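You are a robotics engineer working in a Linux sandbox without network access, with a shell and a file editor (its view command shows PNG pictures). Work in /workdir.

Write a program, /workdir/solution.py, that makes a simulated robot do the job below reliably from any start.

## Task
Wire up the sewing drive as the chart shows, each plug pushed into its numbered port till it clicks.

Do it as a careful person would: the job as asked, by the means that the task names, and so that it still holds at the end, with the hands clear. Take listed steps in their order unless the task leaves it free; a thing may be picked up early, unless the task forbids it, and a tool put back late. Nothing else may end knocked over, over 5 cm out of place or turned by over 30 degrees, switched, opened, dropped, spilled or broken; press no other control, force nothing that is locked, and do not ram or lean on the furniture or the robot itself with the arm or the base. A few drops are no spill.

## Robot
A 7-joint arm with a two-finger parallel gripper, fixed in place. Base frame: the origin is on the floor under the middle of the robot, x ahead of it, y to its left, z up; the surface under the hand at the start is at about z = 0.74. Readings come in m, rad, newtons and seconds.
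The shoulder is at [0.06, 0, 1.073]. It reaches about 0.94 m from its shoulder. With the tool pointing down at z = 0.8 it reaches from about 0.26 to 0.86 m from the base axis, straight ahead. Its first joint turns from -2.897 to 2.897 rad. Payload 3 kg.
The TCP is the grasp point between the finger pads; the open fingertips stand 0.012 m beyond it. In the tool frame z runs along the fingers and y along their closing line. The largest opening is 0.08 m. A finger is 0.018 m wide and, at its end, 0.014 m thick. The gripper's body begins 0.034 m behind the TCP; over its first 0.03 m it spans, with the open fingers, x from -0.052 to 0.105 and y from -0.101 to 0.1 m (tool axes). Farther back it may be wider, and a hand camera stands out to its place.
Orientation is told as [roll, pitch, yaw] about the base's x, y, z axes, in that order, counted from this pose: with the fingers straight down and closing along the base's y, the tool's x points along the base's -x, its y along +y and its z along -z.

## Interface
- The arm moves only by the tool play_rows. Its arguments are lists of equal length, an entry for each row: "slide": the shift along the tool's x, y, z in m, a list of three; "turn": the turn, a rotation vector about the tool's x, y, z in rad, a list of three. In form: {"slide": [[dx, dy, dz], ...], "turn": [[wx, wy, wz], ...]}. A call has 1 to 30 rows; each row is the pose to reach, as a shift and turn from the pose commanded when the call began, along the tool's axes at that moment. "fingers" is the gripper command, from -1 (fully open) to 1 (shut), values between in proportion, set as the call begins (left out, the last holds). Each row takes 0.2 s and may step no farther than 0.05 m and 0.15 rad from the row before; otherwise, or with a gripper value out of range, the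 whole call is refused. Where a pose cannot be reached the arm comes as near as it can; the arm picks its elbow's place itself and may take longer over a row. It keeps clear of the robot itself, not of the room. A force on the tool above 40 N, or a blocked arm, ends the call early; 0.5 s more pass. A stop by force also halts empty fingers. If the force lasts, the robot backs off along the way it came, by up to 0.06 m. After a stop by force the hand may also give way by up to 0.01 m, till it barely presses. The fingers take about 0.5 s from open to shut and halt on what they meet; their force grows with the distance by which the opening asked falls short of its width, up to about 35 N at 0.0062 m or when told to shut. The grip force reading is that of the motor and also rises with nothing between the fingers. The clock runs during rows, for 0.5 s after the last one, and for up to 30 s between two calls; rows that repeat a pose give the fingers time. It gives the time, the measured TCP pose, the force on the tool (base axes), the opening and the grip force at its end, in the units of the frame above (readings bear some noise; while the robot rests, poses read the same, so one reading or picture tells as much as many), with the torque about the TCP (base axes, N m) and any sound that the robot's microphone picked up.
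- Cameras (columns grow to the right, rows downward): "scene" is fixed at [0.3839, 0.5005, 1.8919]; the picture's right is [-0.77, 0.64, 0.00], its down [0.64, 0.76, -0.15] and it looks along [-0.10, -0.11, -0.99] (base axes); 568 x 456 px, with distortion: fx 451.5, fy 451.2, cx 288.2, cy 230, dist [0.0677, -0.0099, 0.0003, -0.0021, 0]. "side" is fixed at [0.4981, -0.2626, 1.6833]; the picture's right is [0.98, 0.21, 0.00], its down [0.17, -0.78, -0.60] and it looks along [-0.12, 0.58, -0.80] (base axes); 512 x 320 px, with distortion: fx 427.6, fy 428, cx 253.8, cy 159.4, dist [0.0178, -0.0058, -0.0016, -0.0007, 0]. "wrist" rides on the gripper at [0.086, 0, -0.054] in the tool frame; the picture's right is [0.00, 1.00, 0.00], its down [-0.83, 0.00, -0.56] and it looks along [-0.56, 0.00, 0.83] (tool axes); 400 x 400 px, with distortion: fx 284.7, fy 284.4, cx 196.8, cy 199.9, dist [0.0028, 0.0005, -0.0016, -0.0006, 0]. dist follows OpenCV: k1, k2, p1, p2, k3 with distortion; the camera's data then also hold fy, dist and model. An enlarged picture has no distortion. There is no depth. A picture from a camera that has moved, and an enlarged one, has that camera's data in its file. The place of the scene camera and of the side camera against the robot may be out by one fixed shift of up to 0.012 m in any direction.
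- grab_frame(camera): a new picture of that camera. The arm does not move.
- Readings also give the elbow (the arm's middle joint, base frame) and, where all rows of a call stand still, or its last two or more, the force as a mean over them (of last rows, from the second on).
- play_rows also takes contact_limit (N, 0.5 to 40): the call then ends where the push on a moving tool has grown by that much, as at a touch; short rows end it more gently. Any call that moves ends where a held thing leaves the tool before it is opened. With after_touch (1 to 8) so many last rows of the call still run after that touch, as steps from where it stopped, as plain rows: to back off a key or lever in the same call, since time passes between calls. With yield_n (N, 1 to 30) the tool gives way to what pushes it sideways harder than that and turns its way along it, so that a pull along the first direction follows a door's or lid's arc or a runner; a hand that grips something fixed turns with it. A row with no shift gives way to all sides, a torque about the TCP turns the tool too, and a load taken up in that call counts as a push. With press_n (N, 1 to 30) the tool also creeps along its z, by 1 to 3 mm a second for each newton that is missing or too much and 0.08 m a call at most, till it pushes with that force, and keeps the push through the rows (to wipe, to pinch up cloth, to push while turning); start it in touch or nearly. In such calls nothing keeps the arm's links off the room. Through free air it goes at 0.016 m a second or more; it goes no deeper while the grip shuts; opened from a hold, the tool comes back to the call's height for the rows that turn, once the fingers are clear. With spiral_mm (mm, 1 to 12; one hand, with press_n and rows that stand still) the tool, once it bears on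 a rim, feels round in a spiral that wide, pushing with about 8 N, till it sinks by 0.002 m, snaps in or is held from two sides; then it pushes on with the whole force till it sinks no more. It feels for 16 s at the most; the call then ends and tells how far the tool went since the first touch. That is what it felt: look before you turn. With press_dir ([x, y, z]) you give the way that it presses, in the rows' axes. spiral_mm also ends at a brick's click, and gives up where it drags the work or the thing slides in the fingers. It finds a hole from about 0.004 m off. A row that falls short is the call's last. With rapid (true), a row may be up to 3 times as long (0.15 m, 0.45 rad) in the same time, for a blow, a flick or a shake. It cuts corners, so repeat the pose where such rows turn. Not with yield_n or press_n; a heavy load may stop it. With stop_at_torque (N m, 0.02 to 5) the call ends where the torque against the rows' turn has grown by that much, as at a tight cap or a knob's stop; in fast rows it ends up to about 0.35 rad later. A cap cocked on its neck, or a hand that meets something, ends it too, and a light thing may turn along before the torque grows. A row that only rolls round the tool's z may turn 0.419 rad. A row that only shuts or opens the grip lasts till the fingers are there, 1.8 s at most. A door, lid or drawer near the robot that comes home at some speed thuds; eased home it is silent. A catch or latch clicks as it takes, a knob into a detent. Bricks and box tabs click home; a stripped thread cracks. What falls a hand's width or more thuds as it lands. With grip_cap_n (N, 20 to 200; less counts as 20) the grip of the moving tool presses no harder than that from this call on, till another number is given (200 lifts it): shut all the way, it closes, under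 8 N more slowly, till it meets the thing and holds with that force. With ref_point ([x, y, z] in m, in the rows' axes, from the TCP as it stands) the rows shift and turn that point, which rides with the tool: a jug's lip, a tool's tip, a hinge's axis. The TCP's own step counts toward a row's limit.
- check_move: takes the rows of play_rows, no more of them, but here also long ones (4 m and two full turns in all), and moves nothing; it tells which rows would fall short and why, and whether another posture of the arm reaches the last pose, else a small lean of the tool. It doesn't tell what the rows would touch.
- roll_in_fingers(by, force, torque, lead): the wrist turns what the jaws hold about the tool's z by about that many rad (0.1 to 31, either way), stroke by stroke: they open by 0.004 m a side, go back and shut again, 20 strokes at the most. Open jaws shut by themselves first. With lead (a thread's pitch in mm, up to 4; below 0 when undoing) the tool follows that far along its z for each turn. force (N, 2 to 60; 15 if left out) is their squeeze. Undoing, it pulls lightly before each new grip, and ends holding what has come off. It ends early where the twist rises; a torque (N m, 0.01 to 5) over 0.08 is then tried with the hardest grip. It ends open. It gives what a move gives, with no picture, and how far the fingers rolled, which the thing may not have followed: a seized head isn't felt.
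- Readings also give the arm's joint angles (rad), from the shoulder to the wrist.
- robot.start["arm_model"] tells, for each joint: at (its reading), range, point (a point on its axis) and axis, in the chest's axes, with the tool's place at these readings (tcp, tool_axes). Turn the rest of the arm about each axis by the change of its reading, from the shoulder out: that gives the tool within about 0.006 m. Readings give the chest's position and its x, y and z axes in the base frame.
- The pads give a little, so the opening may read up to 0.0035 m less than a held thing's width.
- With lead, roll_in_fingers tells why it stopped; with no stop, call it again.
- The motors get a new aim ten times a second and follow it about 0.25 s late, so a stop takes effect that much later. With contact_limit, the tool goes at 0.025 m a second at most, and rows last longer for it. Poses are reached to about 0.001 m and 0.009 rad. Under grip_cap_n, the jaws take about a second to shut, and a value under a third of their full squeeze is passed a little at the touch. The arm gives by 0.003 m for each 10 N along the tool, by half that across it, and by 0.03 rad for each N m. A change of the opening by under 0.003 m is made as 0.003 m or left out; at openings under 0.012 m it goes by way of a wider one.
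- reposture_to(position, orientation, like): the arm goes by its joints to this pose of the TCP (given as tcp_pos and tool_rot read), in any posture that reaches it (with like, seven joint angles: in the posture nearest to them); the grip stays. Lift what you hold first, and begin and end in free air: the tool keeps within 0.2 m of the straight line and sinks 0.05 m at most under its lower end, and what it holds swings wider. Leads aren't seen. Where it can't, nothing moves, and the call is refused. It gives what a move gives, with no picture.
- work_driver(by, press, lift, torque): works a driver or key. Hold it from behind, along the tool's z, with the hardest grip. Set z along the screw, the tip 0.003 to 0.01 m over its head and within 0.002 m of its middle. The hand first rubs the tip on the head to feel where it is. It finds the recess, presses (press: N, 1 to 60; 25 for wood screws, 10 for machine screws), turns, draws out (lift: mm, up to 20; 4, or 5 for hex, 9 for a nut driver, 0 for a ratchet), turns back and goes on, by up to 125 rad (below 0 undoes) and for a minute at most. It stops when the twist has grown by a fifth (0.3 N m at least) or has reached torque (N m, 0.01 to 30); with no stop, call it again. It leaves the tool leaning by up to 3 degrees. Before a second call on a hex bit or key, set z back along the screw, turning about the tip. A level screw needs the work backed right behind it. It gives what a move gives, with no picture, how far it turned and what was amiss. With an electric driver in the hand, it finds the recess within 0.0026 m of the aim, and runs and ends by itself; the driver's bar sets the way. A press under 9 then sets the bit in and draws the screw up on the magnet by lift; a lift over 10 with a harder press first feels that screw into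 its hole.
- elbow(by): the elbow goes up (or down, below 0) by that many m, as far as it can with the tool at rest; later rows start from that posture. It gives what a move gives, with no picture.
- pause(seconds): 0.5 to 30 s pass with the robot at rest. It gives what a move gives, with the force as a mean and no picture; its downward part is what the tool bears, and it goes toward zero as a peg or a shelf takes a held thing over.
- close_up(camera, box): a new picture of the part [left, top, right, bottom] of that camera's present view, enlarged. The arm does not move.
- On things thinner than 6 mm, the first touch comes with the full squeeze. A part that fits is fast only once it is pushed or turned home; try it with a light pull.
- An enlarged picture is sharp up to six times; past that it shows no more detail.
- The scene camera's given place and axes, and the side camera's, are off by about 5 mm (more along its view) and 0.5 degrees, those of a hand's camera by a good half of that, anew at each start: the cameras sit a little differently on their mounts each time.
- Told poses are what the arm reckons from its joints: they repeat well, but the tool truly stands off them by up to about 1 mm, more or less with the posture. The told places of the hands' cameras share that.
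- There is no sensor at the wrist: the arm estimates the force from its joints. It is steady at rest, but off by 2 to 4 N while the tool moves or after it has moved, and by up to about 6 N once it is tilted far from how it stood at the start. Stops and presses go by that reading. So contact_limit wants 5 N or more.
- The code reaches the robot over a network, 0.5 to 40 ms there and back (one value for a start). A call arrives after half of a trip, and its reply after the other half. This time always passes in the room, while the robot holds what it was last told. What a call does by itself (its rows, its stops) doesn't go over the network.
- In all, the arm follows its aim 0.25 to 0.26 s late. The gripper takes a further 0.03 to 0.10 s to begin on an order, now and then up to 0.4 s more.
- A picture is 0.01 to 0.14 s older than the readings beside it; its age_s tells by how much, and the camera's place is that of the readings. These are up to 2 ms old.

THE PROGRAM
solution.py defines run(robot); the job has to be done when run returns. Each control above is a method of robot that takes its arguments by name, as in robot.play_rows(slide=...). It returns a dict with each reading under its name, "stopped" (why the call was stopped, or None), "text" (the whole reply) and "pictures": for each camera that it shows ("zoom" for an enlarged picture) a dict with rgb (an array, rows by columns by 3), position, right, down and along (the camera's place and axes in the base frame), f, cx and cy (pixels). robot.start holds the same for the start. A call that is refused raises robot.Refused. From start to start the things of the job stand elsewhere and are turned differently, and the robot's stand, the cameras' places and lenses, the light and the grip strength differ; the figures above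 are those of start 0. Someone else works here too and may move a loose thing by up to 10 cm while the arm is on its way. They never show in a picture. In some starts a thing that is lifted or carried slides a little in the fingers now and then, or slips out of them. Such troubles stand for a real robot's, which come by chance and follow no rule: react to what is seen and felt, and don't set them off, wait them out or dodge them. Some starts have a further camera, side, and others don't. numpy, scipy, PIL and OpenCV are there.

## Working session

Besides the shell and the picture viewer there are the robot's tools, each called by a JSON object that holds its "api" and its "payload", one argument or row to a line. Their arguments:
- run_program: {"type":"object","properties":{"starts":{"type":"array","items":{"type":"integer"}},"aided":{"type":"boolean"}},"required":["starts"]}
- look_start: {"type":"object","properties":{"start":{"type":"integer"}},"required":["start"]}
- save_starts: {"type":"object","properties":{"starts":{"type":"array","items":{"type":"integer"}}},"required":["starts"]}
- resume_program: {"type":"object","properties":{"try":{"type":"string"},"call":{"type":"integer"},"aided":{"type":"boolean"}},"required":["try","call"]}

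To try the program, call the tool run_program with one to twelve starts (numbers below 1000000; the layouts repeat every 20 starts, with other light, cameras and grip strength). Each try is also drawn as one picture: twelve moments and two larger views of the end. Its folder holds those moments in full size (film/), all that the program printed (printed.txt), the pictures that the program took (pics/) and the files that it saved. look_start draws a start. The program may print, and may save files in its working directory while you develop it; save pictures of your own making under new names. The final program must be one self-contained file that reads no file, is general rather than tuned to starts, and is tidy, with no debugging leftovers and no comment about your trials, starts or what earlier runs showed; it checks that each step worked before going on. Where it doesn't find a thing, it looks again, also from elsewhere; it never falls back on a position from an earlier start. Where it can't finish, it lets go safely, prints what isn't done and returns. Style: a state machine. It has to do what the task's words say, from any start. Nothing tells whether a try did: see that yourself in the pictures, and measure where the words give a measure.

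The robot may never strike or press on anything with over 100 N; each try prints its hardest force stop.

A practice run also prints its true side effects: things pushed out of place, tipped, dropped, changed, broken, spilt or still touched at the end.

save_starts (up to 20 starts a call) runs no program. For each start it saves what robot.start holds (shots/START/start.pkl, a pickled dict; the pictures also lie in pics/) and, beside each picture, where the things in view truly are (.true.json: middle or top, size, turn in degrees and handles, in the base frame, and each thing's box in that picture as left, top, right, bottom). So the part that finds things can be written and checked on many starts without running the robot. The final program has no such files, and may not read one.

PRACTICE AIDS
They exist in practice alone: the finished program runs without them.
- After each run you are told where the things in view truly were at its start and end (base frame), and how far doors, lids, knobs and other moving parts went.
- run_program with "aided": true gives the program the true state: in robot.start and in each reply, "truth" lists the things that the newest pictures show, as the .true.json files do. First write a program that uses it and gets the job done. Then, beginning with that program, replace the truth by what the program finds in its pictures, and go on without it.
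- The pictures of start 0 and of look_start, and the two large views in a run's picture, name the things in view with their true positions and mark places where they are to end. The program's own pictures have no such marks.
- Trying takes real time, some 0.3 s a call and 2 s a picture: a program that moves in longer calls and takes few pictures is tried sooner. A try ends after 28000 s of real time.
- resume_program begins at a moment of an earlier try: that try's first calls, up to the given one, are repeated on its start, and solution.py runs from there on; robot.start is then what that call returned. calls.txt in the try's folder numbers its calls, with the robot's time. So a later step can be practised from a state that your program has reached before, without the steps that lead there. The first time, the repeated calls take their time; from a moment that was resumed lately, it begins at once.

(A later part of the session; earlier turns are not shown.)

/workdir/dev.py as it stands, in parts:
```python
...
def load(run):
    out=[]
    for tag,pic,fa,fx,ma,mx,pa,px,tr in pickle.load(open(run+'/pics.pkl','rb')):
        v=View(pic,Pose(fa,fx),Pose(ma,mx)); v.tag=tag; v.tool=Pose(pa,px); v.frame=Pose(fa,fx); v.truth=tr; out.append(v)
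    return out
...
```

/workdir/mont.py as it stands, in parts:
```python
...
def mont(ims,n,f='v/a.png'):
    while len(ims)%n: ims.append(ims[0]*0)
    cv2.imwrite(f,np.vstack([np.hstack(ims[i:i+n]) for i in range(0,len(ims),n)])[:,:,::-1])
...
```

View /workdir/v/a.png

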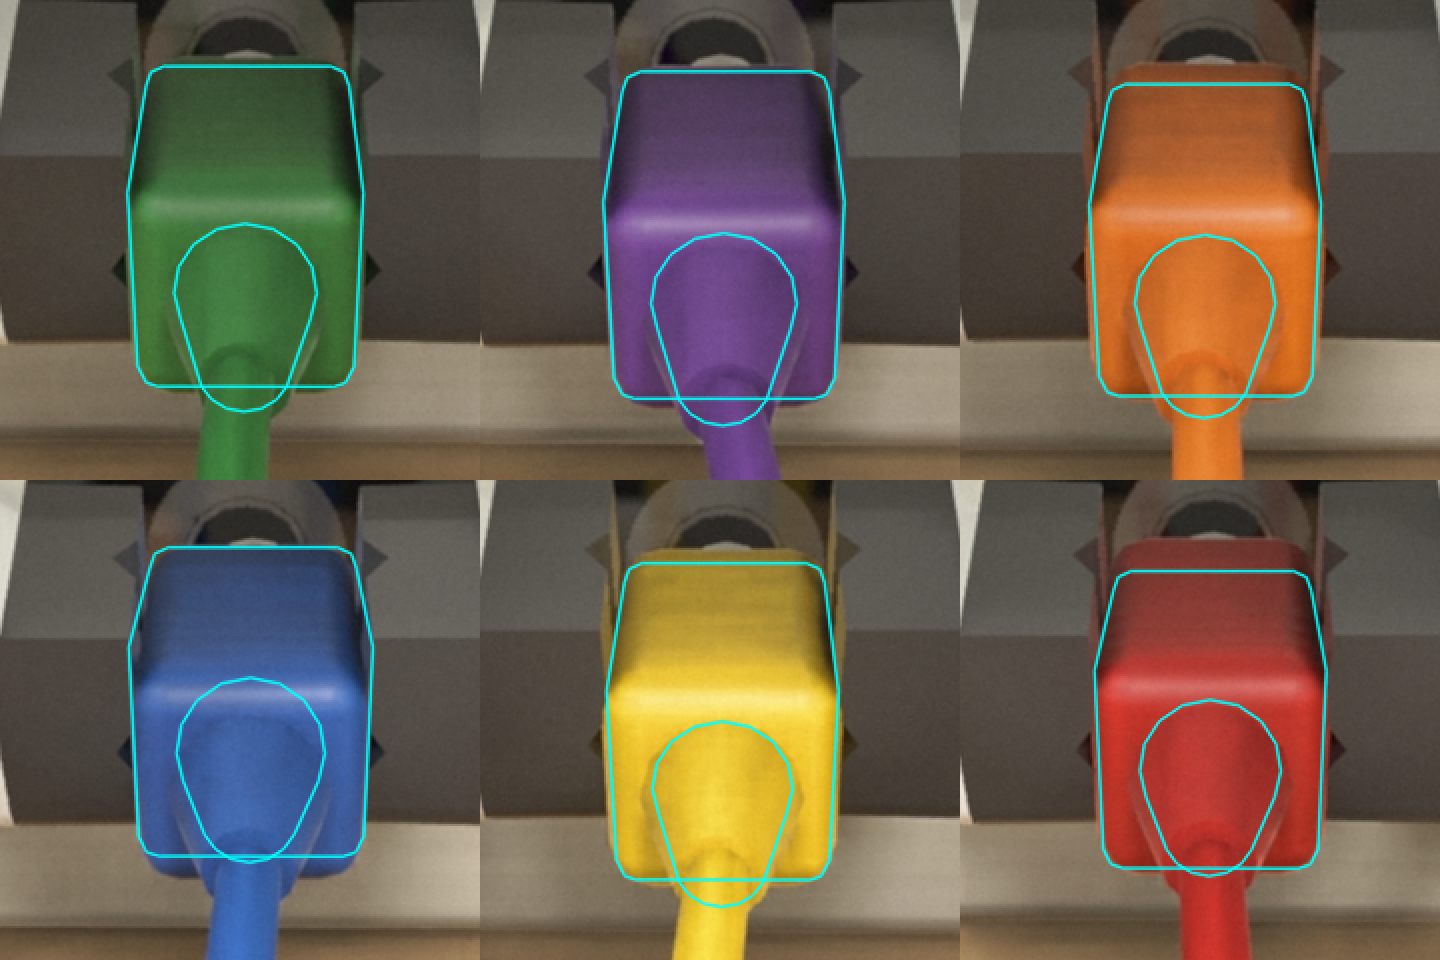

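```bash
cd /workdir && ls && cat build.sh && for f in src/*.py; do echo "=== $f"; cat $f; done
```

```text
build.sh
core.py
dev.py
devlog.py
exp1.py
geo.py
lib0.py
mont.py
pics
runs
shots
solution.py
src
start0
t2.py
t3.py
t_box.py
t_col.py
t_lay.py
t_ring.py
v
#!/bin/bash
cd /workdir; cat src/[0-9]*.py > core.py
=== src/10_head.py
"""Wires up the sewing drive: reads the chart and pushes each plug into its port till it clicks.

Lengths are in m. Once the drive is found, all places are told in its frame: the origin is on the
table under the middle port, x runs along the ports from 1 to 7, y into the drive, z up. A heading
is a turn about z, counted from y; a lean tips the fingers, or a plug's pin, forward and up.
"""
import itertools
from dataclasses import dataclass

import cv2
import numpy as np
from scipy.optimize import least_squares, linear_sum_assignment
from scipy.spatial.transform import Rotation

X, Y, Z = np.eye(3)

# The drive.
PORTS = 7
PORT_PITCH = 0.035
PORT_HEIGHT = 0.040
RING_RADII = (0.0045, 0.0093)
LID_HEIGHT = 0.080
NOMINAL_TABLE = 0.74

# A plug, about the middle of its body, with the pin along its y.
BODY_HALF = np.array([0.008, 0.012, 0.008])
BODY_ROUNDING = 0.0015
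PIN_LENGTH = 0.012
PIN_RADIUS = 0.004
SLEEVE_LENGTH = 0.011
SLEEVE_RADII = (0.005, 0.003)

# Log ratios of red to green and of green to blue, against those of the table.
COLOURS = {
    "red": (0.93, -0.18), "orange": (0.41, 0.60), "yellow": (-0.03, 1.01), "green": (-0.79, 0.28),
    "blue": (-0.63, -0.82), "purple": (0.18, -0.94), "white": (-0.19, -0.26),
}

# The hand.
FULL_OPENING = 0.080
FINGER_THICKNESS = 0.014
FINGER_WIDTH = 0.018
FINGER_REACH = 0.012
CAMERA_IN_TOOL = np.array([0.086, 0.0, -0.054])


def turned(heading, lean=0.0):
    return Rotation.from_euler("xz", [lean, heading]).as_matrix()


def tool_axes(heading, lean):
    """The tool with its fingers down and its camera behind them."""
    return turned(heading, lean) @ np.column_stack([-Y, -X, -Z])


def wrapped(angle):
    return (angle + np.pi) % (2 * np.pi) - np.pi


def port_place(number):
    return np.array([(number - (PORTS + 1) / 2) * PORT_PITCH, 0.0, PORT_HEIGHT])


@dataclass
class Pose:
    at: np.ndarray
    axes: np.ndarray

    def __matmul__(self, other):
        return Pose(self.place(other.at), self.axes @ other.axes)

    def place(self, points):
        return self.at + np.asarray(points) @ self.axes.T

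    def inverse(self):
        return Pose(-self.axes.T @ self.at, self.axes.T)

    def shifted(self, by):
        return Pose(self.at + by, self.axes)

    @property
    def heading(self):
        return np.arctan2(-self.axes[0, 1], self.axes[1, 1])


SAME = Pose(np.zeros(3), np.eye(3))


class Trouble(Exception):
    """A step did not work."""


=== src/20_view.py
# ---------------------------------------------------------------- pictures

class View:
    """A picture with its camera, whose pose is told in some frame."""

    def __init__(self, picture, frame=SAME, mount=SAME):
        self.picture = picture
        self.rgb = picture["rgb"]
        axes = np.column_stack([picture["right"], picture["down"], picture["along"]])
        self.camera = frame.inverse() @ Pose(np.asarray(picture["position"], float), axes) @ mount
        self.focal = np.array([picture["f"], picture.get("fy", picture["f"])])
        self.middle = np.array([picture["cx"], picture["cy"]])
        self.dist = picture.get("dist", np.zeros(5))

    def project(self, points):
        local = (np.asarray(points) - self.camera.at) @ self.camera.axes
        depth = np.maximum(local[..., 2], 1e-4)
        x, y = np.clip(local[..., 0] / depth, -1.5, 1.5), np.clip(local[..., 1] / depth, -1.5, 1.5)
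        k1, k2, p1, p2, k3 = self.dist
        r2 = x * x + y * y
        radial = 1 + r2 * (k1 + r2 * (k2 + r2 * k3))
        bent = np.stack([x * radial + 2 * p1 * x * y + p2 * (r2 + 2 * x * x),
                         y * radial + 2 * p2 * x * y + p1 * (r2 + 2 * y * y)], axis=-1)
        return bent * self.focal + self.middle

    def sample(self, image, points):
        """What an image of this view shows at a grid of points; zero outside of it."""
        pixels = self.project(points).astype(np.float32)
        return cv2.remap(np.asarray(image, np.float32), pixels, None, cv2.INTER_LINEAR)


def grid(origin, across, down, half_width, half_height, step):
    """Points on a plane, as rows and columns with the origin in the middle."""
    columns, rows = round(half_width / step), round(half_height / step)
    v, u = np.mgrid[-rows:rows + 1, -columns:columns + 1] * step
    return origin + u[..., None] * across + v[..., None] * down


def likeness(image, pattern, noise):
    """Normalised correlation with the pattern centred on each pixel; flat parts score low."""
    pattern = (pattern - pattern.mean()) / pattern.std() / pattern.size
    size = pattern.shape[::-1]
    spread = cv2.blur(image * image, size) - cv2.blur(image, size) ** 2
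    return cv2.filter2D(image, -1, pattern) / np.sqrt(np.maximum(spread, 0) + noise ** 2)


def peak(scores):
    return np.unravel_index(np.argmax(scores), scores.shape)


=== src/30_drive.py
# ---------------------------------------------------------------- the drive

LID_MIDDLE = 0.044


def lid_pattern(step):
    """The lid from above, with a margin: port numbers, vent slots and lettering."""
    fine = 0.0005
    columns, rows = 2 * round(0.144 / step) + 1, 2 * round(0.054 / step) + 1
    lid = np.full((round(rows * step / fine), round(columns * step / fine)), 0.45, np.float32)

    def pixel(x, y):
        return round(lid.shape[1] / 2 + x / fine), round(lid.shape[0] / 2 - (y - LID_MIDDLE) / fine)

    cv2.rectangle(lid, pixel(-0.15, 0.088), pixel(0.15, 0.11), 0.75, -1)
    cv2.rectangle(lid, pixel(-0.133, 0.0), pixel(0.133, 0.088), 1.0, -1)
    for number in range(1, PORTS + 1):
        corner = pixel(port_place(number)[0] - 0.0085, 0.008)
        cv2.putText(lid, str(number), corner, cv2.FONT_HERSHEY_SIMPLEX, 1.7, 0.25, 7)
    for x in 0.050 + 0.0081 * np.arange(9):
        cv2.rectangle(lid, pixel(x - 0.0015, 0.040), pixel(x + 0.0015, 0.079), 0.25, -1)
    cv2.rectangle(lid, pixel(-0.119, 0.068), pixel(0.027, 0.075), 0.65, -1)
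    cv2.rectangle(lid, pixel(-0.119, 0.039), pixel(-0.008, 0.057), 0.9, -1)
    return cv2.resize(lid, (columns, rows), interpolation=cv2.INTER_AREA)


def find_lids(view, around, reach, headings):
    """Places that look like the drive's lid, as (score, the drive's frame), the best first."""
    step = 0.003
    middle = np.array([around[0], around[1], NOMINAL_TABLE + LID_HEIGHT])
    pattern = cv2.GaussianBlur(lid_pattern(step), (0, 0), 0.8)
    marks = (pattern - cv2.GaussianBlur(pattern, (0, 0), 3))[5:-5, 6:-6]
    grey = view.rgb.min(axis=2)
    found = []
    for heading in headings:
        axes = turned(heading)
        points = grid(middle, axes[:, 0], -axes[:, 1], reach, reach, step)
        top = cv2.GaussianBlur(view.sample(grey, points), (0, 0), 0.6)
        detail = top - cv2.GaussianBlur(top, (0, 0), 3)
        scores = (likeness(top, pattern, 8) + likeness(detail, marks, 3)) / 2
        best = peak(scores)
        origin = points[best] - LID_MIDDLE * axes[:, 1] - LID_HEIGHT * Z
        found.append((float(scores[best]), Pose(origin, axes)))
    return sorted(found, key=lambda lid: -lid[0])


def find_rings(view, slack):
    """Middles of the port rings, as points on the drive's supposed face."""
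    step = 0.0005
    radius = np.linalg.norm(grid(np.zeros(3), X, Z, 0.013, 0.013, step), axis=-1)
    inner, outer = RING_RADII
    ring = np.clip((outer - radius) / step + 0.5, 0, 1) * np.clip((radius - inner) / step + 0.5, 0, 1)
    margin = slack + 0.014
    points = grid(PORT_HEIGHT * Z, X, -Z, port_place(PORTS)[0] + margin, margin, step)
    scores = likeness(view.sample(view.rgb.mean(axis=2), points), ring.astype(np.float32), 3)
    in_view = cv2.erode(view.sample(np.ones(view.rgb.shape[:2]), points), np.ones((45, 45))) > 0.99
    peaks = (scores == cv2.dilate(scores, np.ones((21, 21)))) & (scores > 0.72) & in_view
    rings = []
    for row, column in np.argwhere(peaks[26:-26, 26:-26]) + 26:
        point = points[row, column].copy()
        for way, (a, b, c) in ((X, scores[row, column - 1:column + 2]), (-Z, scores[row - 1:row + 2, column])):
            point += way * step * (a - c) / (2 * min(a - 2 * b + c, -1e-9))
        rings.append(point)
    return sorted(rings, key=lambda point: point[0])


def whole_row(rings):
    """The seven evenly spaced rings among these, by port number; empty if there are none."""
    for first, last in itertools.combinations(rings, 2):
        if abs((last - first)[0] / ((PORTS - 1) * PORT_PITCH) - 1) < 0.15:
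            expected = np.linspace(first, last, PORTS)
            misses = np.linalg.norm(expected[:, None] - np.array(rings), axis=-1)
            if misses.min(axis=1).max() < 0.004:
                return {number + 1: rings[index] for number, index in enumerate(misses.argmin(axis=1))}
    return {}


def numbered(rings):
    """The rings that lie where a port is expected, by port number."""
    return {number: ring for number in range(1, PORTS + 1) for ring in rings
            if np.linalg.norm(ring - port_place(number)) < 0.008}


def fit_drive(sightings, frame):
    """The drive's frame and the hand camera's mounting error that best explain the rings seen.

    Each sighting is a picture, the ports' places and their pixels. Also gives the misfit in pixels.
    """
    def unpack(values):
        return (frame @ Pose(values[:3], turned(values[3])),
                Pose(values[4:7], Rotation.from_rotvec(values[7:]).as_matrix()))

    def misfit(values):
        misses = [(View(picture, *unpack(values)).project(places) - pixels).ravel() / 0.4
                  for picture, places, pixels in sightings]
        return np.concatenate(misses + [values[4:7] / 0.003, values[7:] / 0.005])

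    fit = least_squares(misfit, np.zeros(10), x_scale=0.001, loss="soft_l1")
    return *unpack(fit.x), 0.4 * np.sqrt(np.mean(fit.fun[:-6] ** 2))


=== src/40_plug.py
# ---------------------------------------------------------------- plugs and leads

def table_colour(view):
    """The median colour of the table in front of the drive."""
    points = grid(-0.1 * Y, X, Y, 0.2, 0.08, 0.004)
    shown = view.sample(view.rgb, points)[view.sample(np.ones(view.rgb.shape[:2]), points) > 0.99]
    if len(shown) < 50:
        raise Trouble("the table is not in view")
    return np.median(shown, axis=0)


def log_colours(rgb, table):
    """Hue as two log ratios, and log brightness, all against the table's."""
    floor = 0.07 * table.mean()
    logs = np.log((np.asarray(rgb, np.float32) + floor) / (table + floor))
    return -np.diff(logs, axis=-1), logs.mean(axis=-1)


def colour_covers(rgb, table):
    """For each colour, how much of each pixel a plug or lead of that colour covers."""
    hue, light = log_colours(rgb, table)
    covers = {}
    for name, typical in COLOURS.items():
        typical = np.array(typical)
        share = hue @ typical / (typical @ typical)
        astray = np.linalg.norm(hue - share[..., None] * typical, axis=-1)
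        if name == "white":
            cover = np.clip(share, 0, 1) * np.clip((light - 0.05) / 0.3, 0, 1) * np.clip(3 - astray / 0.06, 0, 1)
            cover *= np.clip(4 - 2 * share, 0, 1)
        else:
            cover = np.clip((share - 0.25) / 0.5, 0, 1) * np.clip(3 - astray / 0.12, 0, 1)
        covers[name] = cover.astype(np.float32)
    return covers


def rounded_box(half, rounding=0.0):
    ways = np.array([way for way in itertools.product((0, 1), repeat=3) if any(way)], float)
    corner = half - rounding + rounding * ways / np.linalg.norm(ways, axis=1, keepdims=True)
    return np.concatenate([corner * signs for signs in itertools.product((-1, 1), repeat=3)])


def cone(*rims):
    angles = np.linspace(0, 2 * np.pi, 16, endpoint=False)
    return np.array([(radius * np.cos(a), y, radius * np.sin(a)) for y, radius in rims for a in angles])


BODY = rounded_box(BODY_HALF, BODY_ROUNDING)
SLEEVE_END = -BODY_HALF[1] - SLEEVE_LENGTH
SLEEVE = cone((-BODY_HALF[1], SLEEVE_RADII[0]), (SLEEVE_END, SLEEVE_RADII[1]))
LEAD_START = cone((SLEEVE_END + 0.001, 0.004), (SLEEVE_END - 0.015, 0.008))
PIN = cone((BODY_HALF[1], PIN_RADIUS), (BODY_HALF[1] + PIN_LENGTH, PIN_RADIUS))


def outside_by(view, shape, pixels):
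    """How many pixels these lie outside of a convex shape's outline; below zero inside."""
    projected = view.project(shape)
    hull = projected[cv2.convexHull(projected.astype(np.float32), returnPoints=False).ravel()]
    edges = np.roll(hull, -1, axis=0) - hull
    normals = edges[:, ::-1] * (1, -1) / (np.linalg.norm(edges, axis=1, keepdims=True) + 1e-12)
    return (pixels @ normals.T - (hull * normals).sum(axis=1)).max(axis=1)


def fit_outline(view, covers, colour, posed, scales, hidden=()):
    """Fits a plug's outline to its colour. posed(values) gives its pose; scales are the values' priors.

    Gives the pose and the share of the outline's band that disagrees with the picture.
    """
    cover = covers[colour]
    others = np.max([other for name, other in covers.items() if name not in (colour, "white")], axis=0)
    others = cv2.dilate(others, np.ones((3, 3)))

    def distance(values, pixels):
        pose = posed(values)
        return np.minimum(outside_by(view, pose.place(BODY), pixels), outside_by(view, pose.place(SLEEVE), pixels))

    values = np.zeros(len(scales))
    for band in (0.004, 0.002, 0.0015):
        pose = posed(values)
        per_metre = view.focal[0] / np.linalg.norm(pose.at - view.camera.at)
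        width = max(band * per_metre, 2.5)
        corners = view.project(pose.place(np.concatenate([BODY, SLEEVE])))
        low = np.maximum(corners.min(axis=0) - width, 0).astype(int)
        high = np.minimum(corners.max(axis=0) + width + 1, cover.shape[::-1]).astype(int)
        if np.any(high - low < 4):
            return pose, 1.0
        pixels = np.mgrid[low[0]:high[0], low[1]:high[1]].reshape(2, -1).T
        pixels = pixels[(np.abs(distance(values, pixels)) < width) & (others[pixels[:, 1], pixels[:, 0]] < 0.5)]
        for shape in (pose.place(LEAD_START), *hidden):
            pixels = pixels[outside_by(view, shape, pixels) > 0]
        if len(pixels) < 40:
            return pose, 1.0
        pixels = pixels[::1 + len(pixels) // 2500]
        seen = cover[pixels[:, 1], pixels[:, 0]]

        def misfit(trial):
            drawn = 0.5 - 0.5 * np.tanh(distance(trial, pixels) / (0.3 * width))
            return np.concatenate([drawn - seen, trial / scales])

        fit = least_squares(misfit, values, x_scale=scales, loss="soft_l1", f_scale=0.3, max_nfev=15)
        values = fit.x
    return posed(values), float(np.mean(np.abs(fit.fun[:len(pixels)]) > 0.5))


def plug_pattern(heading, step):
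    """Weights for a plug from above: its body and sleeve count for it, the ground beside them against."""
    local = grid(np.zeros(3), X, -Y, 0.03, 0.03, step) @ turned(heading)
    x, y = np.abs(local[..., 0]), local[..., 1]
    body = (x < 0.0075) & (np.abs(y) < 0.0115)
    sleeve = (x < 0.003) & (y < -0.012) & (y > -0.028)
    beside = (x < 0.015) & (y < 0.021) & (y > -0.024) & ((x > 0.0105) | (y > 0.014) | ((y < -0.016) & (x > 0.007)))
    return (0.8 * body / body.sum() + 0.2 * sleeve / sleeve.sum() - beside / beside.sum()).astype(np.float32)


def find_loose(view, covers, colour, around, half_width, half_height):
    """The plug of that colour that lies on the table within this window, or None."""
    step = 0.001
    points = grid(np.array([around[0], around[1], 0.012]), X, -Y, half_width, half_height, step)
    top = view.sample(covers[colour], points) * (points[..., 1] < -0.002)
    blobs = cv2.GaussianBlur(top, (0, 0), 5) - cv2.GaussianBlur(top, (0, 0), 15)
    padded = np.pad(top, 38)
    headings = np.radians(np.arange(-180, 180, 10))
    patterns = [plug_pattern(heading, step) for heading in headings]
    best_score, guess = 0.55, None
    for _ in range(4):
        row, column = peak(blobs)
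        if blobs[row, column] < 0.2:
            break
        cv2.circle(blobs, (int(column), int(row)), 15, 0, -1)
        window = padded[row:row + 77, column:column + 77]
        scores = np.array([cv2.matchTemplate(window, pattern, cv2.TM_CCORR) for pattern in patterns])
        turn, down, right = peak(scores)
        if scores.max() > best_score:
            best_score = scores.max()
            at = points[row, column] + step * ((right - 8) * X - (down - 8) * Y)
            guess = Pose(np.array([at[0], at[1], BODY_HALF[2]]), turned(headings[turn]))
    if guess is None:
        return None
    pose, misfit = fit_outline(view, covers, colour, lambda v: guess @ Pose(v[0] * X + v[1] * Y, turned(v[2])),
                               np.array([0.01, 0.01, 0.5]))
    return pose if misfit < 0.15 else None


=== src/70_arm.py
# ---------------------------------------------------------------- the arm

class Arm:
    """Moves the tool and looks through the hand's camera, in the drive's frame."""

    def __init__(self, robot):
        self.robot = robot
        self.reading = robot.start
        self.frame = SAME
        self.mount = SAME

    @property
    def pose(self):
        axes = Rotation.from_euler("xyz", self.reading["tool_rot"]).as_matrix() @ np.diag([-1.0, 1.0, -1.0])
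        return self.frame.inverse() @ Pose(np.array(self.reading["tcp_pos"]), axes)

    @property
    def force(self):
        return self.frame.axes.T @ self.reading["wrist_force"]

    @property
    def opening(self):
        return self.reading["width"]

    @property
    def clicked(self):
        heard = [line for line in self.reading["text"].splitlines() if line.startswith("heard")]
        return any("snap" in line or "click" in line for line in heard)

    def move(self, *targets, step=0.035, rest=1, opening=None, **options):
        """Goes through these poses on straight lines. Tells whether it was not stopped."""
        origin = self.pose
        path, last = [], origin
        for target in targets:
            shift = target.at - last.at
            turn = Rotation.from_matrix(last.axes.T @ target.axes).as_rotvec()
            count = int(np.ceil(max(np.linalg.norm(shift) / step, np.linalg.norm(turn) / 0.12, 1)))
            path += [Pose(last.at + share * shift, last.axes @ Rotation.from_rotvec(share * turn).as_matrix())
                     for share in np.arange(1, count + 1) / count]
            path += [target] * rest
            last = target
        if opening is not None:
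            options["fingers"] = float(1 - 2 * opening / FULL_OPENING)
        while path:
            rows = [origin.inverse() @ pose for pose in path[:30]]
            origin, path = path[len(rows) - 1], path[30:]
            self.reading = self.robot.play_rows(
                slide=[row.at.tolist() for row in rows],
                turn=[Rotation.from_matrix(row.axes).as_rotvec().tolist() for row in rows], **options)
            if self.reading["stopped"]:
                return False
        return True

    def settle(self, target):
        """Takes out what is left of the distance to a pose nearby."""
        for _ in range(2):
            if np.linalg.norm(target.at - self.pose.at) > 0.0005:
                self.move(target, rest=0)

    def grip(self, opening):
        self.move(self.pose, rest=2, opening=opening)

    def look(self):
        return View(self.robot.grab_frame(camera="wrist")["pictures"]["wrist"], self.frame, self.mount)

    def look_closely(self, view, points):
        """An enlarged picture of the part of a view that holds these points."""
        pixels = view.project(points)
        size = view.rgb.shape[0]
        half = min(np.ptp(pixels, axis=0).max() / 2, size / 2 - 1)
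        middle = np.clip((pixels.min(axis=0) + pixels.max(axis=0)) / 2, half, size - half - 1)
        box = [int(value) for value in (*(middle - half), *(middle + half))]
        return View(self.robot.close_up(camera="wrist", box=box)["pictures"]["zoom"], self.frame, self.mount)


def over(x, y, height, heading=0.0):
    """The tool's pose from which the hand's camera looks down on this spot from that height."""
    axes = tool_axes(heading, np.radians(-20))
    return Pose(np.array([x, y, height]) - axes @ CAMERA_IN_TOOL, axes)
```

```bash
cd /workdir && cat devlog.py exp1.py dev.py mont.py; ls runs shots | head -80
```

```text
import pickle
class Tap:
    def __init__(s,robot):
        s._r=robot; s.start=robot.start; s.Refused=robot.Refused; s.log=[('start',{},robot.start)]; s.truth=None
    def __getattr__(s,n):
        f=getattr(s._r,n)
        def g(**kw):
            r=f(**kw); s.log.append((n,kw,r))
            if r.get('pictures') and 'truth' in r: s.truth=r['truth']
            return r
        return g
    def true_plug(s,c,frame):
        T=s.truth['things'] if isinstance(s.truth,dict) else s.truth
        for t in T or []:
            if t['name']==c+' plug': return frame.inverse()@Pose(np.array(t['centre']),turned(np.radians(t['yaw'])))
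def fmt(p): return 'None' if p is None else '(%.1f %.1f %.1f h%.1f)'%(*(p.at*1e3),np.degrees(p.heading))
ORDER=['green','purple','white','orange','blue','yellow','red']
PORT=dict(red=1,green=2,purple=3,yellow=4,white=5,orange=6,blue=7)
def run(robot):
    robot=Tap(robot); a=Arm(robot); pics=[]
    out=open('out.txt','w')
    def say(*x): print(*x,file=out,flush=True)
    def st(tag): say('   ',tag,np.round(a.pose.at*1e3,1),'F',a.force.round(1),a.opening,'CLICK' if a.clicked else '',(a.reading['stopped'] or '')[:40])
    def keep(tag,v): pics.append((tag,v.picture,a.frame.at,a.frame.axes,a.mount.at,a.mount.axes,a.pose.at,a.pose.axes,robot.truth)); return v
    try:
        a.frame=find_lids(View(robot.start['pictures']['scene']),(0,0),1.0,np.radians(np.arange(0,360,5)))[0][1]
        P=Pose(np.array([0,-.09,.23]),tool_axes(0,0))
        a.move(Pose(np.array([0,-.09,a.pose.at[2]]),P.axes),P)
        v=a.look(); s,f=find_lids(View(v.picture),a.frame.at,.25,a.frame.heading+np.radians(np.arange(-9,10,1.5)))[0]; say('lid',s); a.frame=f
        v=View(v.picture,a.frame); row=whole_row(find_rings(v,.025)); S=[]
        for k,(x,y,z,h,l) in enumerate([(0,0,0,0,0),(.04,-.06,.16,40,0),(-.04,-.06,.16,-40,0),(0,-.07,.12,0,25)]):
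            if k:
                a.move(Pose(np.array([x,y,z]),tool_axes(np.radians(h),np.radians(l)))); v=a.look(); row=numbered(find_rings(v,.01))
            S.append((v.picture,np.array([port_place(n) for n in row]),v.project(np.array(list(row.values())))))
            a.frame,a.mount,e=fit_drive(S,a.frame)
        say('drive',fmt(a.frame),'mount',fmt(a.mount),e)
        for c in ORDER+[None]:
            a.move(over(0,-.12,.36),opening=.08); v=keep('over',a.look()); table=table_colour(v); cv=colour_covers(v.rgb,table)
            if c is None: break
            p=find_loose(v,cv,c,(0,-.12),.25,.12); say(c,'far',fmt(p),'true',fmt(robot.true_plug(c,a.frame)))
            a.move(over(*p.at[:2],.18,p.heading)); v=keep('near',a.look()); cv=colour_covers(v.rgb,table)
            p=find_loose(v,cv,c,p.at,.06,.06); say(c,'near',fmt(p))
            G=p@Pose(np.array([0,-.003,.0075]),tool_axes(0,np.radians(12)))
            a.move(G.shifted(.06*Z),opening=.022); a.settle(G.shifted(.06*Z))
            ok=a.move(G,step=.005,rest=0,contact_limit=7); st('down')
            if not ok: a.move(G.shifted(.06*Z)); continue
            a.grip(0); st('shut'); t=a.pose
            held=G.inverse()@p
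            v=keep('shut',a.look())
            home=Pose(port_place(PORT[c])-.012*Y,np.eye(3))@held.inverse()
            home.at[2]+=t.at[2]-G.at[2]
            pre=home.shifted(-.018*Y)
            a.move(G.shifted(.065*Z),pre.shifted(.033*Z-.005*Y),step=.025); st('across')
            a.move(pre,step=.01); a.settle(pre); st('pre')
            v=keep('pre',a.look()); keep('zoom',a.look_closely(v,(a.pose@held).place(rounded_box(np.array([.022,.02,.018])))))
            say('    true',fmt(robot.true_plug(c,a.frame)))
            a.move(home.shifted(.003*Y),step=.001,rest=2,contact_limit=22); st('push')
            if not a.clicked:
                a.move(a.pose.shifted(.002*Y),step=.001,rest=2); st('more')
            a.move(a.pose.shifted(.00015*a.force),rest=1); st('relax')
            a.grip(.021); a.move(a.pose.shifted(.04*Z),step=.015); st('up')
            keep('done',a.look()); say('    true',fmt(robot.true_plug(c,a.frame)))
    finally: pickle.dump(pics,open('pics.pkl','wb'))
from core import *
import core,pickle,glob,sys,time
from mont import mont
np.set_printoptions(suppress=True,linewidth=200,precision=1)
def fmt(p): return 'None' if p is None else '(%.1f %.1f %.1f h%.1f l%.1f)'%(*(p.at*1e3),np.degrees(p.heading),np.degrees(np.arcsin(p.axes[2,1])))
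def load(run):
    out=[]
    for tag,pic,fa,fx,ma,mx,pa,px,tr in pickle.load(open(run+'/pics.pkl','rb')):
        v=View(pic,Pose(fa,fx),Pose(ma,mx)); v.tag=tag; v.tool=Pose(pa,px); v.frame=Pose(fa,fx); v.truth=tr; out.append(v)
    return out
def true_plug(v,c):
    T=v.truth['things'] if isinstance(v.truth,dict) else v.truth
    for t in T or []:
        if t['name']==c+' plug': return v.frame.inverse()@Pose(np.array(t['centre']),turned(np.radians(t['yaw'])))
import pickle,sys,cv2,numpy as np
def mont(ims,n,f='v/a.png'):
    while len(ims)%n: ims.append(ims[0]*0)
    cv2.imwrite(f,np.vstack([np.hstack(ims[i:i+n]) for i in range(0,len(ims),n)])[:,:,::-1])
if __name__=='__main__':
    L=pickle.load(open(sys.argv[1]+'/pics.pkl','rb'))
    ims=[cv2.resize(l[1]['rgb'][::-1,::-1],(400,400)) for l in L if l[0] in sys.argv[2].split(',')]
    mont(ims,4)
runs:
002_start0
003_start0
003_start1
003_start10
003_start16
004_start0
005_start11
007_start0

shots:
0
1
10
11
12
13
14
15
16
17
18
19
2
20
21
22
23
24
25
26
27
28
29
3
30
31
32
33
34
35
36
37
38
39
4
5
6
7
8
9
```

```bash
cd /workdir && python3 mont.py runs/007_start0 over && cat runs/007_start0/out.txt; ls runs/007_start0 runs/007_start0/film
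```

```text
lid 0.708285927772522
drive (446.5 446.3 739.4 h-44.7) mount (-1.2 1.6 -4.9 h-0.1) 0.09879785326421697
green far (-69.4 -70.5 8.0 h4.1) true (-69.1 -70.3 8.6 h2.7)
green near (-68.6 -70.3 8.0 h2.9)
    down [-69.2 -73.7  15.1] F [-2.4 -0.3  0.3] 0.0217  
    shut [-69.2 -73.7  15.1] F [-2.1 -0.3  0.2] 0.0152  
    across [-69.8 -38.   80.2] F [0.  0.6 1.1] 0.0152  
    pre [-69.8 -33.   47.1] F [-1.1 -0.8  1.2] 0.0152  
    true (-70.3 -29.2 40.6 h-0.3)
    push [-69.8 -15.1  46.8] F [ -0.1 -10.3   2.9] 0.0152 CLICK 
    relax [-69.8 -15.1  46.8] F [ 1.  -6.2  0. ] 0.0152  
    up [-70.  -13.9  87. ] F [-0.6  0.2  0.3] 0.0213  
    true (-70.2 -10.8 40.6 h-0.3)
purple far (56.0 -57.5 8.0 h6.6) true (55.4 -58.2 8.6 h6.7)
purple near (56.3 -58.2 8.0 h6.9)
    down [ 56.3 -60.5  15. ] F [-0.1 -0.1  1.9] 0.022  
    shut [ 56.4 -60.6  15.3] F [-0.1  0.1  1.5] 0.0152  
    across [-34.7 -38.6  81.4] F [-2.1 -0.9  0.9] 0.0152  
    pre [-34. -33.  47.] F [ 0.5 -0.1 -1.1] 0.0152  
    true (-34.2 -30.1 40.6 h0.7)
    push [-34.9 -14.9  47.2] F [  1.7 -12.8   3.6] 0.0152 CLICK 
    relax [-34.9 -14.9  47.2] F [ 1.  -6.9 -0.3] 0.0152  
    up [-35.2 -14.   87.5] F [ 0.7  0.1 -0.6] 0.0213  
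    true (-35.6 -11.7 40.6 h0.7)
white far (-7.7 -89.7 8.0 h-7.2) true (-7.7 -89.7 8.6 h-8.3)
white near (-7.4 -90.4 8.0 h-7.1)
    down [ -8.  -92.7  18. ] F [ 1.3 -0.4  3.2] 0.022  stopped in row 13: the force on the tool
orange far (94.0 -62.8 8.0 h-2.4) true (93.6 -62.6 8.6 h-2.3)
orange near (94.1 -62.8 8.0 h-1.7)
    down [ 94.6 -65.9  15.5] F [-0.7  0.7  1.5] 0.022  
    shut [ 94.6 -65.9  15.5] F [-0.8  0.6  1.5] 0.0152  
    across [ 69.8 -37.9  80.5] F [-0.9 -0.2 -1.2] 0.0152  
    pre [ 69.7 -32.6  47.8] F [-1.9  0.6  0.6] 0.0152  
    true (69.7 -28.5 41.6 h-0.3)
    push [ 70.  -15.7  47.5] F [ -0.9 -11.7   0.9] 0.0152 CLICK 
    relax [ 70.  -15.7  47.5] F [-1.5 -7.6 -0.1] 0.0152  
    up [ 70.1 -14.1  88.4] F [0.1 0.6 0.8] 0.0213  
    true (69.8 -11.6 40.6 h-0.3)
blue far (129.6 -77.0 8.0 h-2.5) true (129.6 -77.6 8.6 h-1.3)
blue near (129.8 -77.4 8.0 h-1.3)
    down [129.3 -80.5  15.6] F [0.8 1.2 2.1] 0.0217  
    shut [129.3 -80.5  15.5] F [0.8 1.2 2.1] 0.0152  
    across [104.9 -37.9  80.2] F [ 0.3 -1.1 -0.5] 0.0152  
    pre [105.3 -33.3  47.4] F [-0.1 -0.7  1.1] 0.0152  
    true (105.8 -29.4 40.6 h-0.3)
    push [104.6 -15.8  47.4] F [  1.3 -12.9   1.5] 0.0152 CLICK 
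    relax [104.6 -15.8  47.4] F [ 1.2 -9.9  0.7] 0.0152  
    up [105.4 -13.2  87.7] F [ 0.1  0.1 -0.4] 0.0213  
    true (104.4 -12.4 40.6 h-0.3)
yellow far (-113.3 -54.8 8.0 h-5.3) true (-113.6 -53.8 8.6 h-7.3)
yellow near (-112.4 -54.0 8.0 h-6.6)
    down [-113.1  -56.8   16.4] F [0.9 0.2 1. ] 0.0224  
    shut [-113.1  -56.9   16.3] F [ 0.6 -0.1  0.9] 0.0152  
    across [  0.9 -38.6  80.9] F [-0.5 -1.5  1.3] 0.0152  
    pre [ -0.1 -32.8  48.6] F [1.1 1.  0.4] 0.0152  
    true (0.4 -29.6 41.6 h-0.3)
    push [ -0.1 -15.   47.9] F [  2.2 -10.1   1.9] 0.0152 CLICK 
    relax [ -0.1 -15.   47.9] F [ 1.9 -6.2 -1.1] 0.0152  
    up [  0.2 -13.8  89. ] F [-0.1  0.1  0.8] 0.0213  
    true (-0.2 -11.9 40.6 h-0.3)
red far (-168.3 -87.3 8.0 h2.6) true (-168.2 -85.3 8.6 h1.7)
red near (-167.4 -86.4 8.0 h2.0)
    down [-167.1  -89.6   15.6] F [0.7 0.8 1. ] 0.0217  
    shut [-167.6  -89.9   15.2] F [0.6 1.3 0.5] 0.0152  
    across [-103.9  -37.9   80.5] F [-1.4 -1.6 -0.2] 0.0152  
    pre [-105.   -33.3   47.6] F [-0.4 -0.6 -0.6] 0.0152  
    true (-105.0 -29.8 41.6 h-0.3)
    push [-105.1  -15.3   47.1] F [ -0.8 -11.5   2.6] 0.0152 CLICK 
    relax [-105.1  -15.3   47. ] F [ 0.3 -8.7  2. ] 0.0152  
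    up [-105.3  -13.5   87.4] F [-0.8  1.7  0.9] 0.0213  
    true (-104.9 -11.4 40.6 h-0.3)
runs/007_start0:
calls.txt
film
film.png
out.txt
pics
pics.pkl
printed.txt
solution.py

runs/007_start0/film:
00_0s.png
01_13s.png
02_26s.png
03_47s.png
04_62s.png
05_76s.png
06_87s.png
07_103s.png
08_122s.png
09_146s.png
10_163s.png
11_177s.png
```

View /workdir/v/a.png

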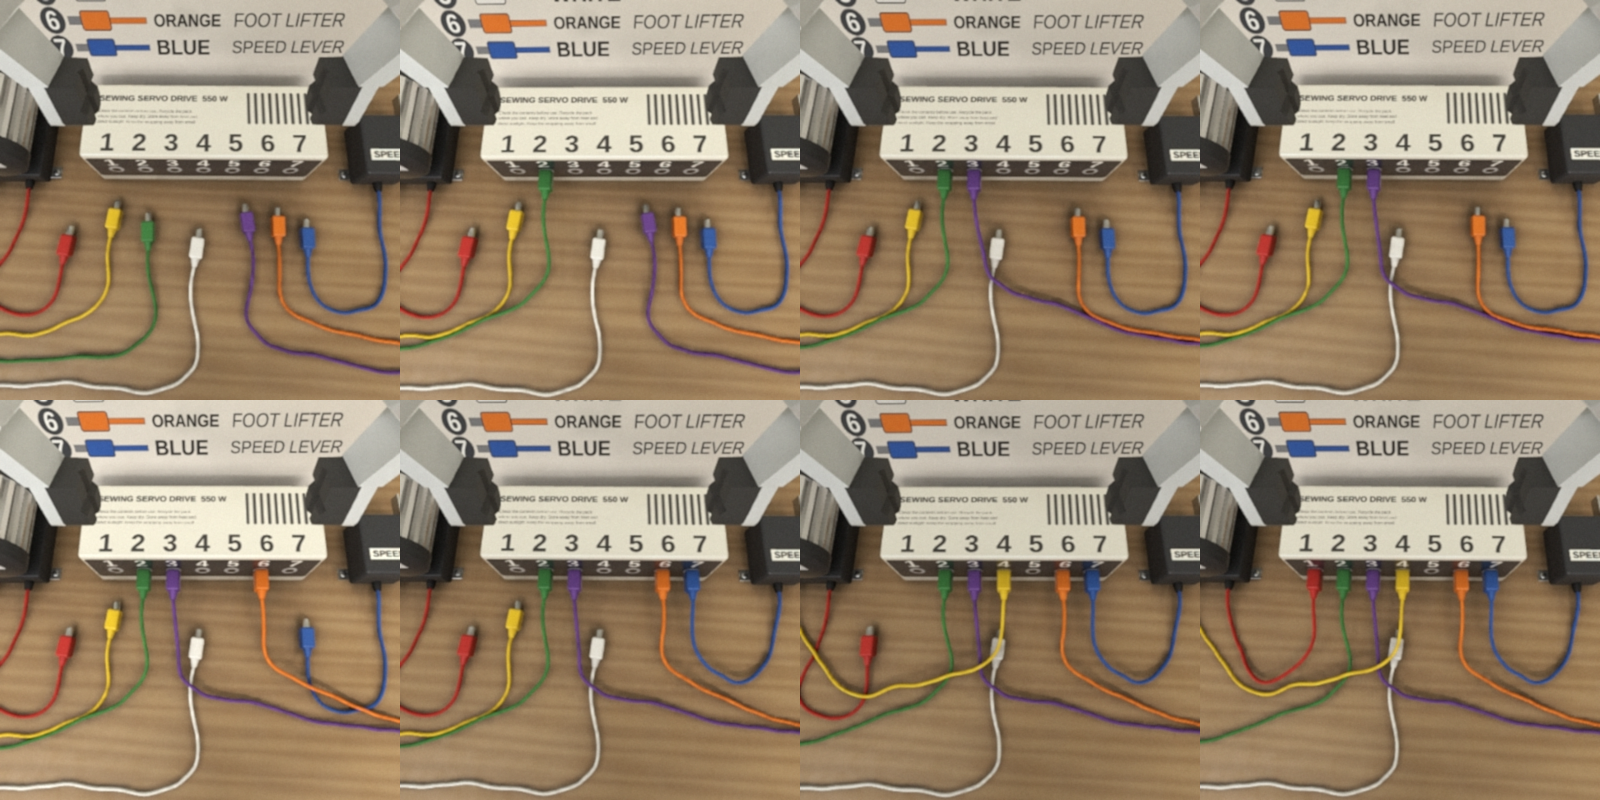

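```bash
cd /workdir && cat t_lay.py; python3 - <<'E'
import pickle,cv2,numpy as np
from mont import mont
ims=[]
for s in (0,1,10,16):
    L=pickle.load(open(f'runs/003_start{s}/views.pkl','rb'))
    l=L[-1]
    print(type(l), l.keys() if isinstance(l,dict) else [type(x) for x in l])
    def find(o):
        if isinstance(o,dict):
            if 'rgb' in o: return o
            for v in o.values():
                r=find(v)
                if r: return r
        if isinstance(o,(list,tuple)):
            for v in o:
                r=find(v)
                if r: return r
    ims.append(np.ascontiguousarray(find(l)['rgb'][::-1,::-1]))
mont(ims,4)
E
```

```text
from geo import *
import json,glob
np.set_printoptions(suppress=True,linewidth=200)
N='red yellow green white purple orange blue'.split()
rows=[]
for i in range(20):
    T={}
    for f in glob.glob(f'shots/{i}/pics/*.true.json'):
        for t in json.load(open(f))['things']: T[t['name']]=t
    yaw=np.radians(0 if i==10 else 45); u=np.array([np.cos(yaw),np.sin(yaw)]); v=np.array([u[1],-u[0]])
    a=np.array(T['blue lead']['corners'])[:,:2]; z=np.array(T['blue lead']['corners'])[:,2]
    src={}
    for n in N:
        c=np.array(T[n+' lead']['corners']); c=c[np.argmax(c[:,2])]; src[n]=c[:2]
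    if i==0: ref=src['blue']-np.array([.4467,.4467]); ref=np.array([ref@v,ref@u]); print({n:np.round([(src[n]-.4467)@v*1e3,(src[n]-.4467)@u*1e3]).tolist() for n in N})
    o=src['blue']-ref[0]*v-ref[1]*u
    P=np.array([[(np.array(T[n+' plug']['centre'][:2])-o)@v,(np.array(T[n+' plug']['centre'][:2])-o)@u] for n in N])*1e3
    print(i,o.round(3),' '.join(f'{n[0]}({p[0]:4.0f},{p[1]:4.0f})' for n,p in zip(N,P)),'mingap',np.diff(P[:,0]).min().round(), 'red src',np.round([(src['red']-o)@v*1e3,(src['red']-o)@u*1e3]))
<class 'list'> [<class 'tuple'>, <class 'tuple'>, <class 'tuple'>, <class 'tuple'>, <class 'tuple'>, <class 'tuple'>, <class 'tuple'>, <class 'tuple'>, <class 'tuple'>]
<class 'list'> [<class 'tuple'>, <class 'tuple'>, <class 'tuple'>, <class 'tuple'>, <class 'tuple'>, <class 'tuple'>, <class 'tuple'>, <class 'tuple'>, <class 'tuple'>]
<class 'list'> [<class 'tuple'>, <class 'tuple'>, <class 'tuple'>, <class 'tuple'>, <class 'tuple'>, <class 'tuple'>, <class 'tuple'>, <class 'tuple'>, <class 'tuple'>]
<class 'list'> [<class 'tuple'>, <class 'tuple'>, <class 'tuple'>, <class 'tuple'>, <class 'tuple'>, <class 'tuple'>, <class 'tuple'>, <class 'tuple'>, <class 'tuple'>]
```

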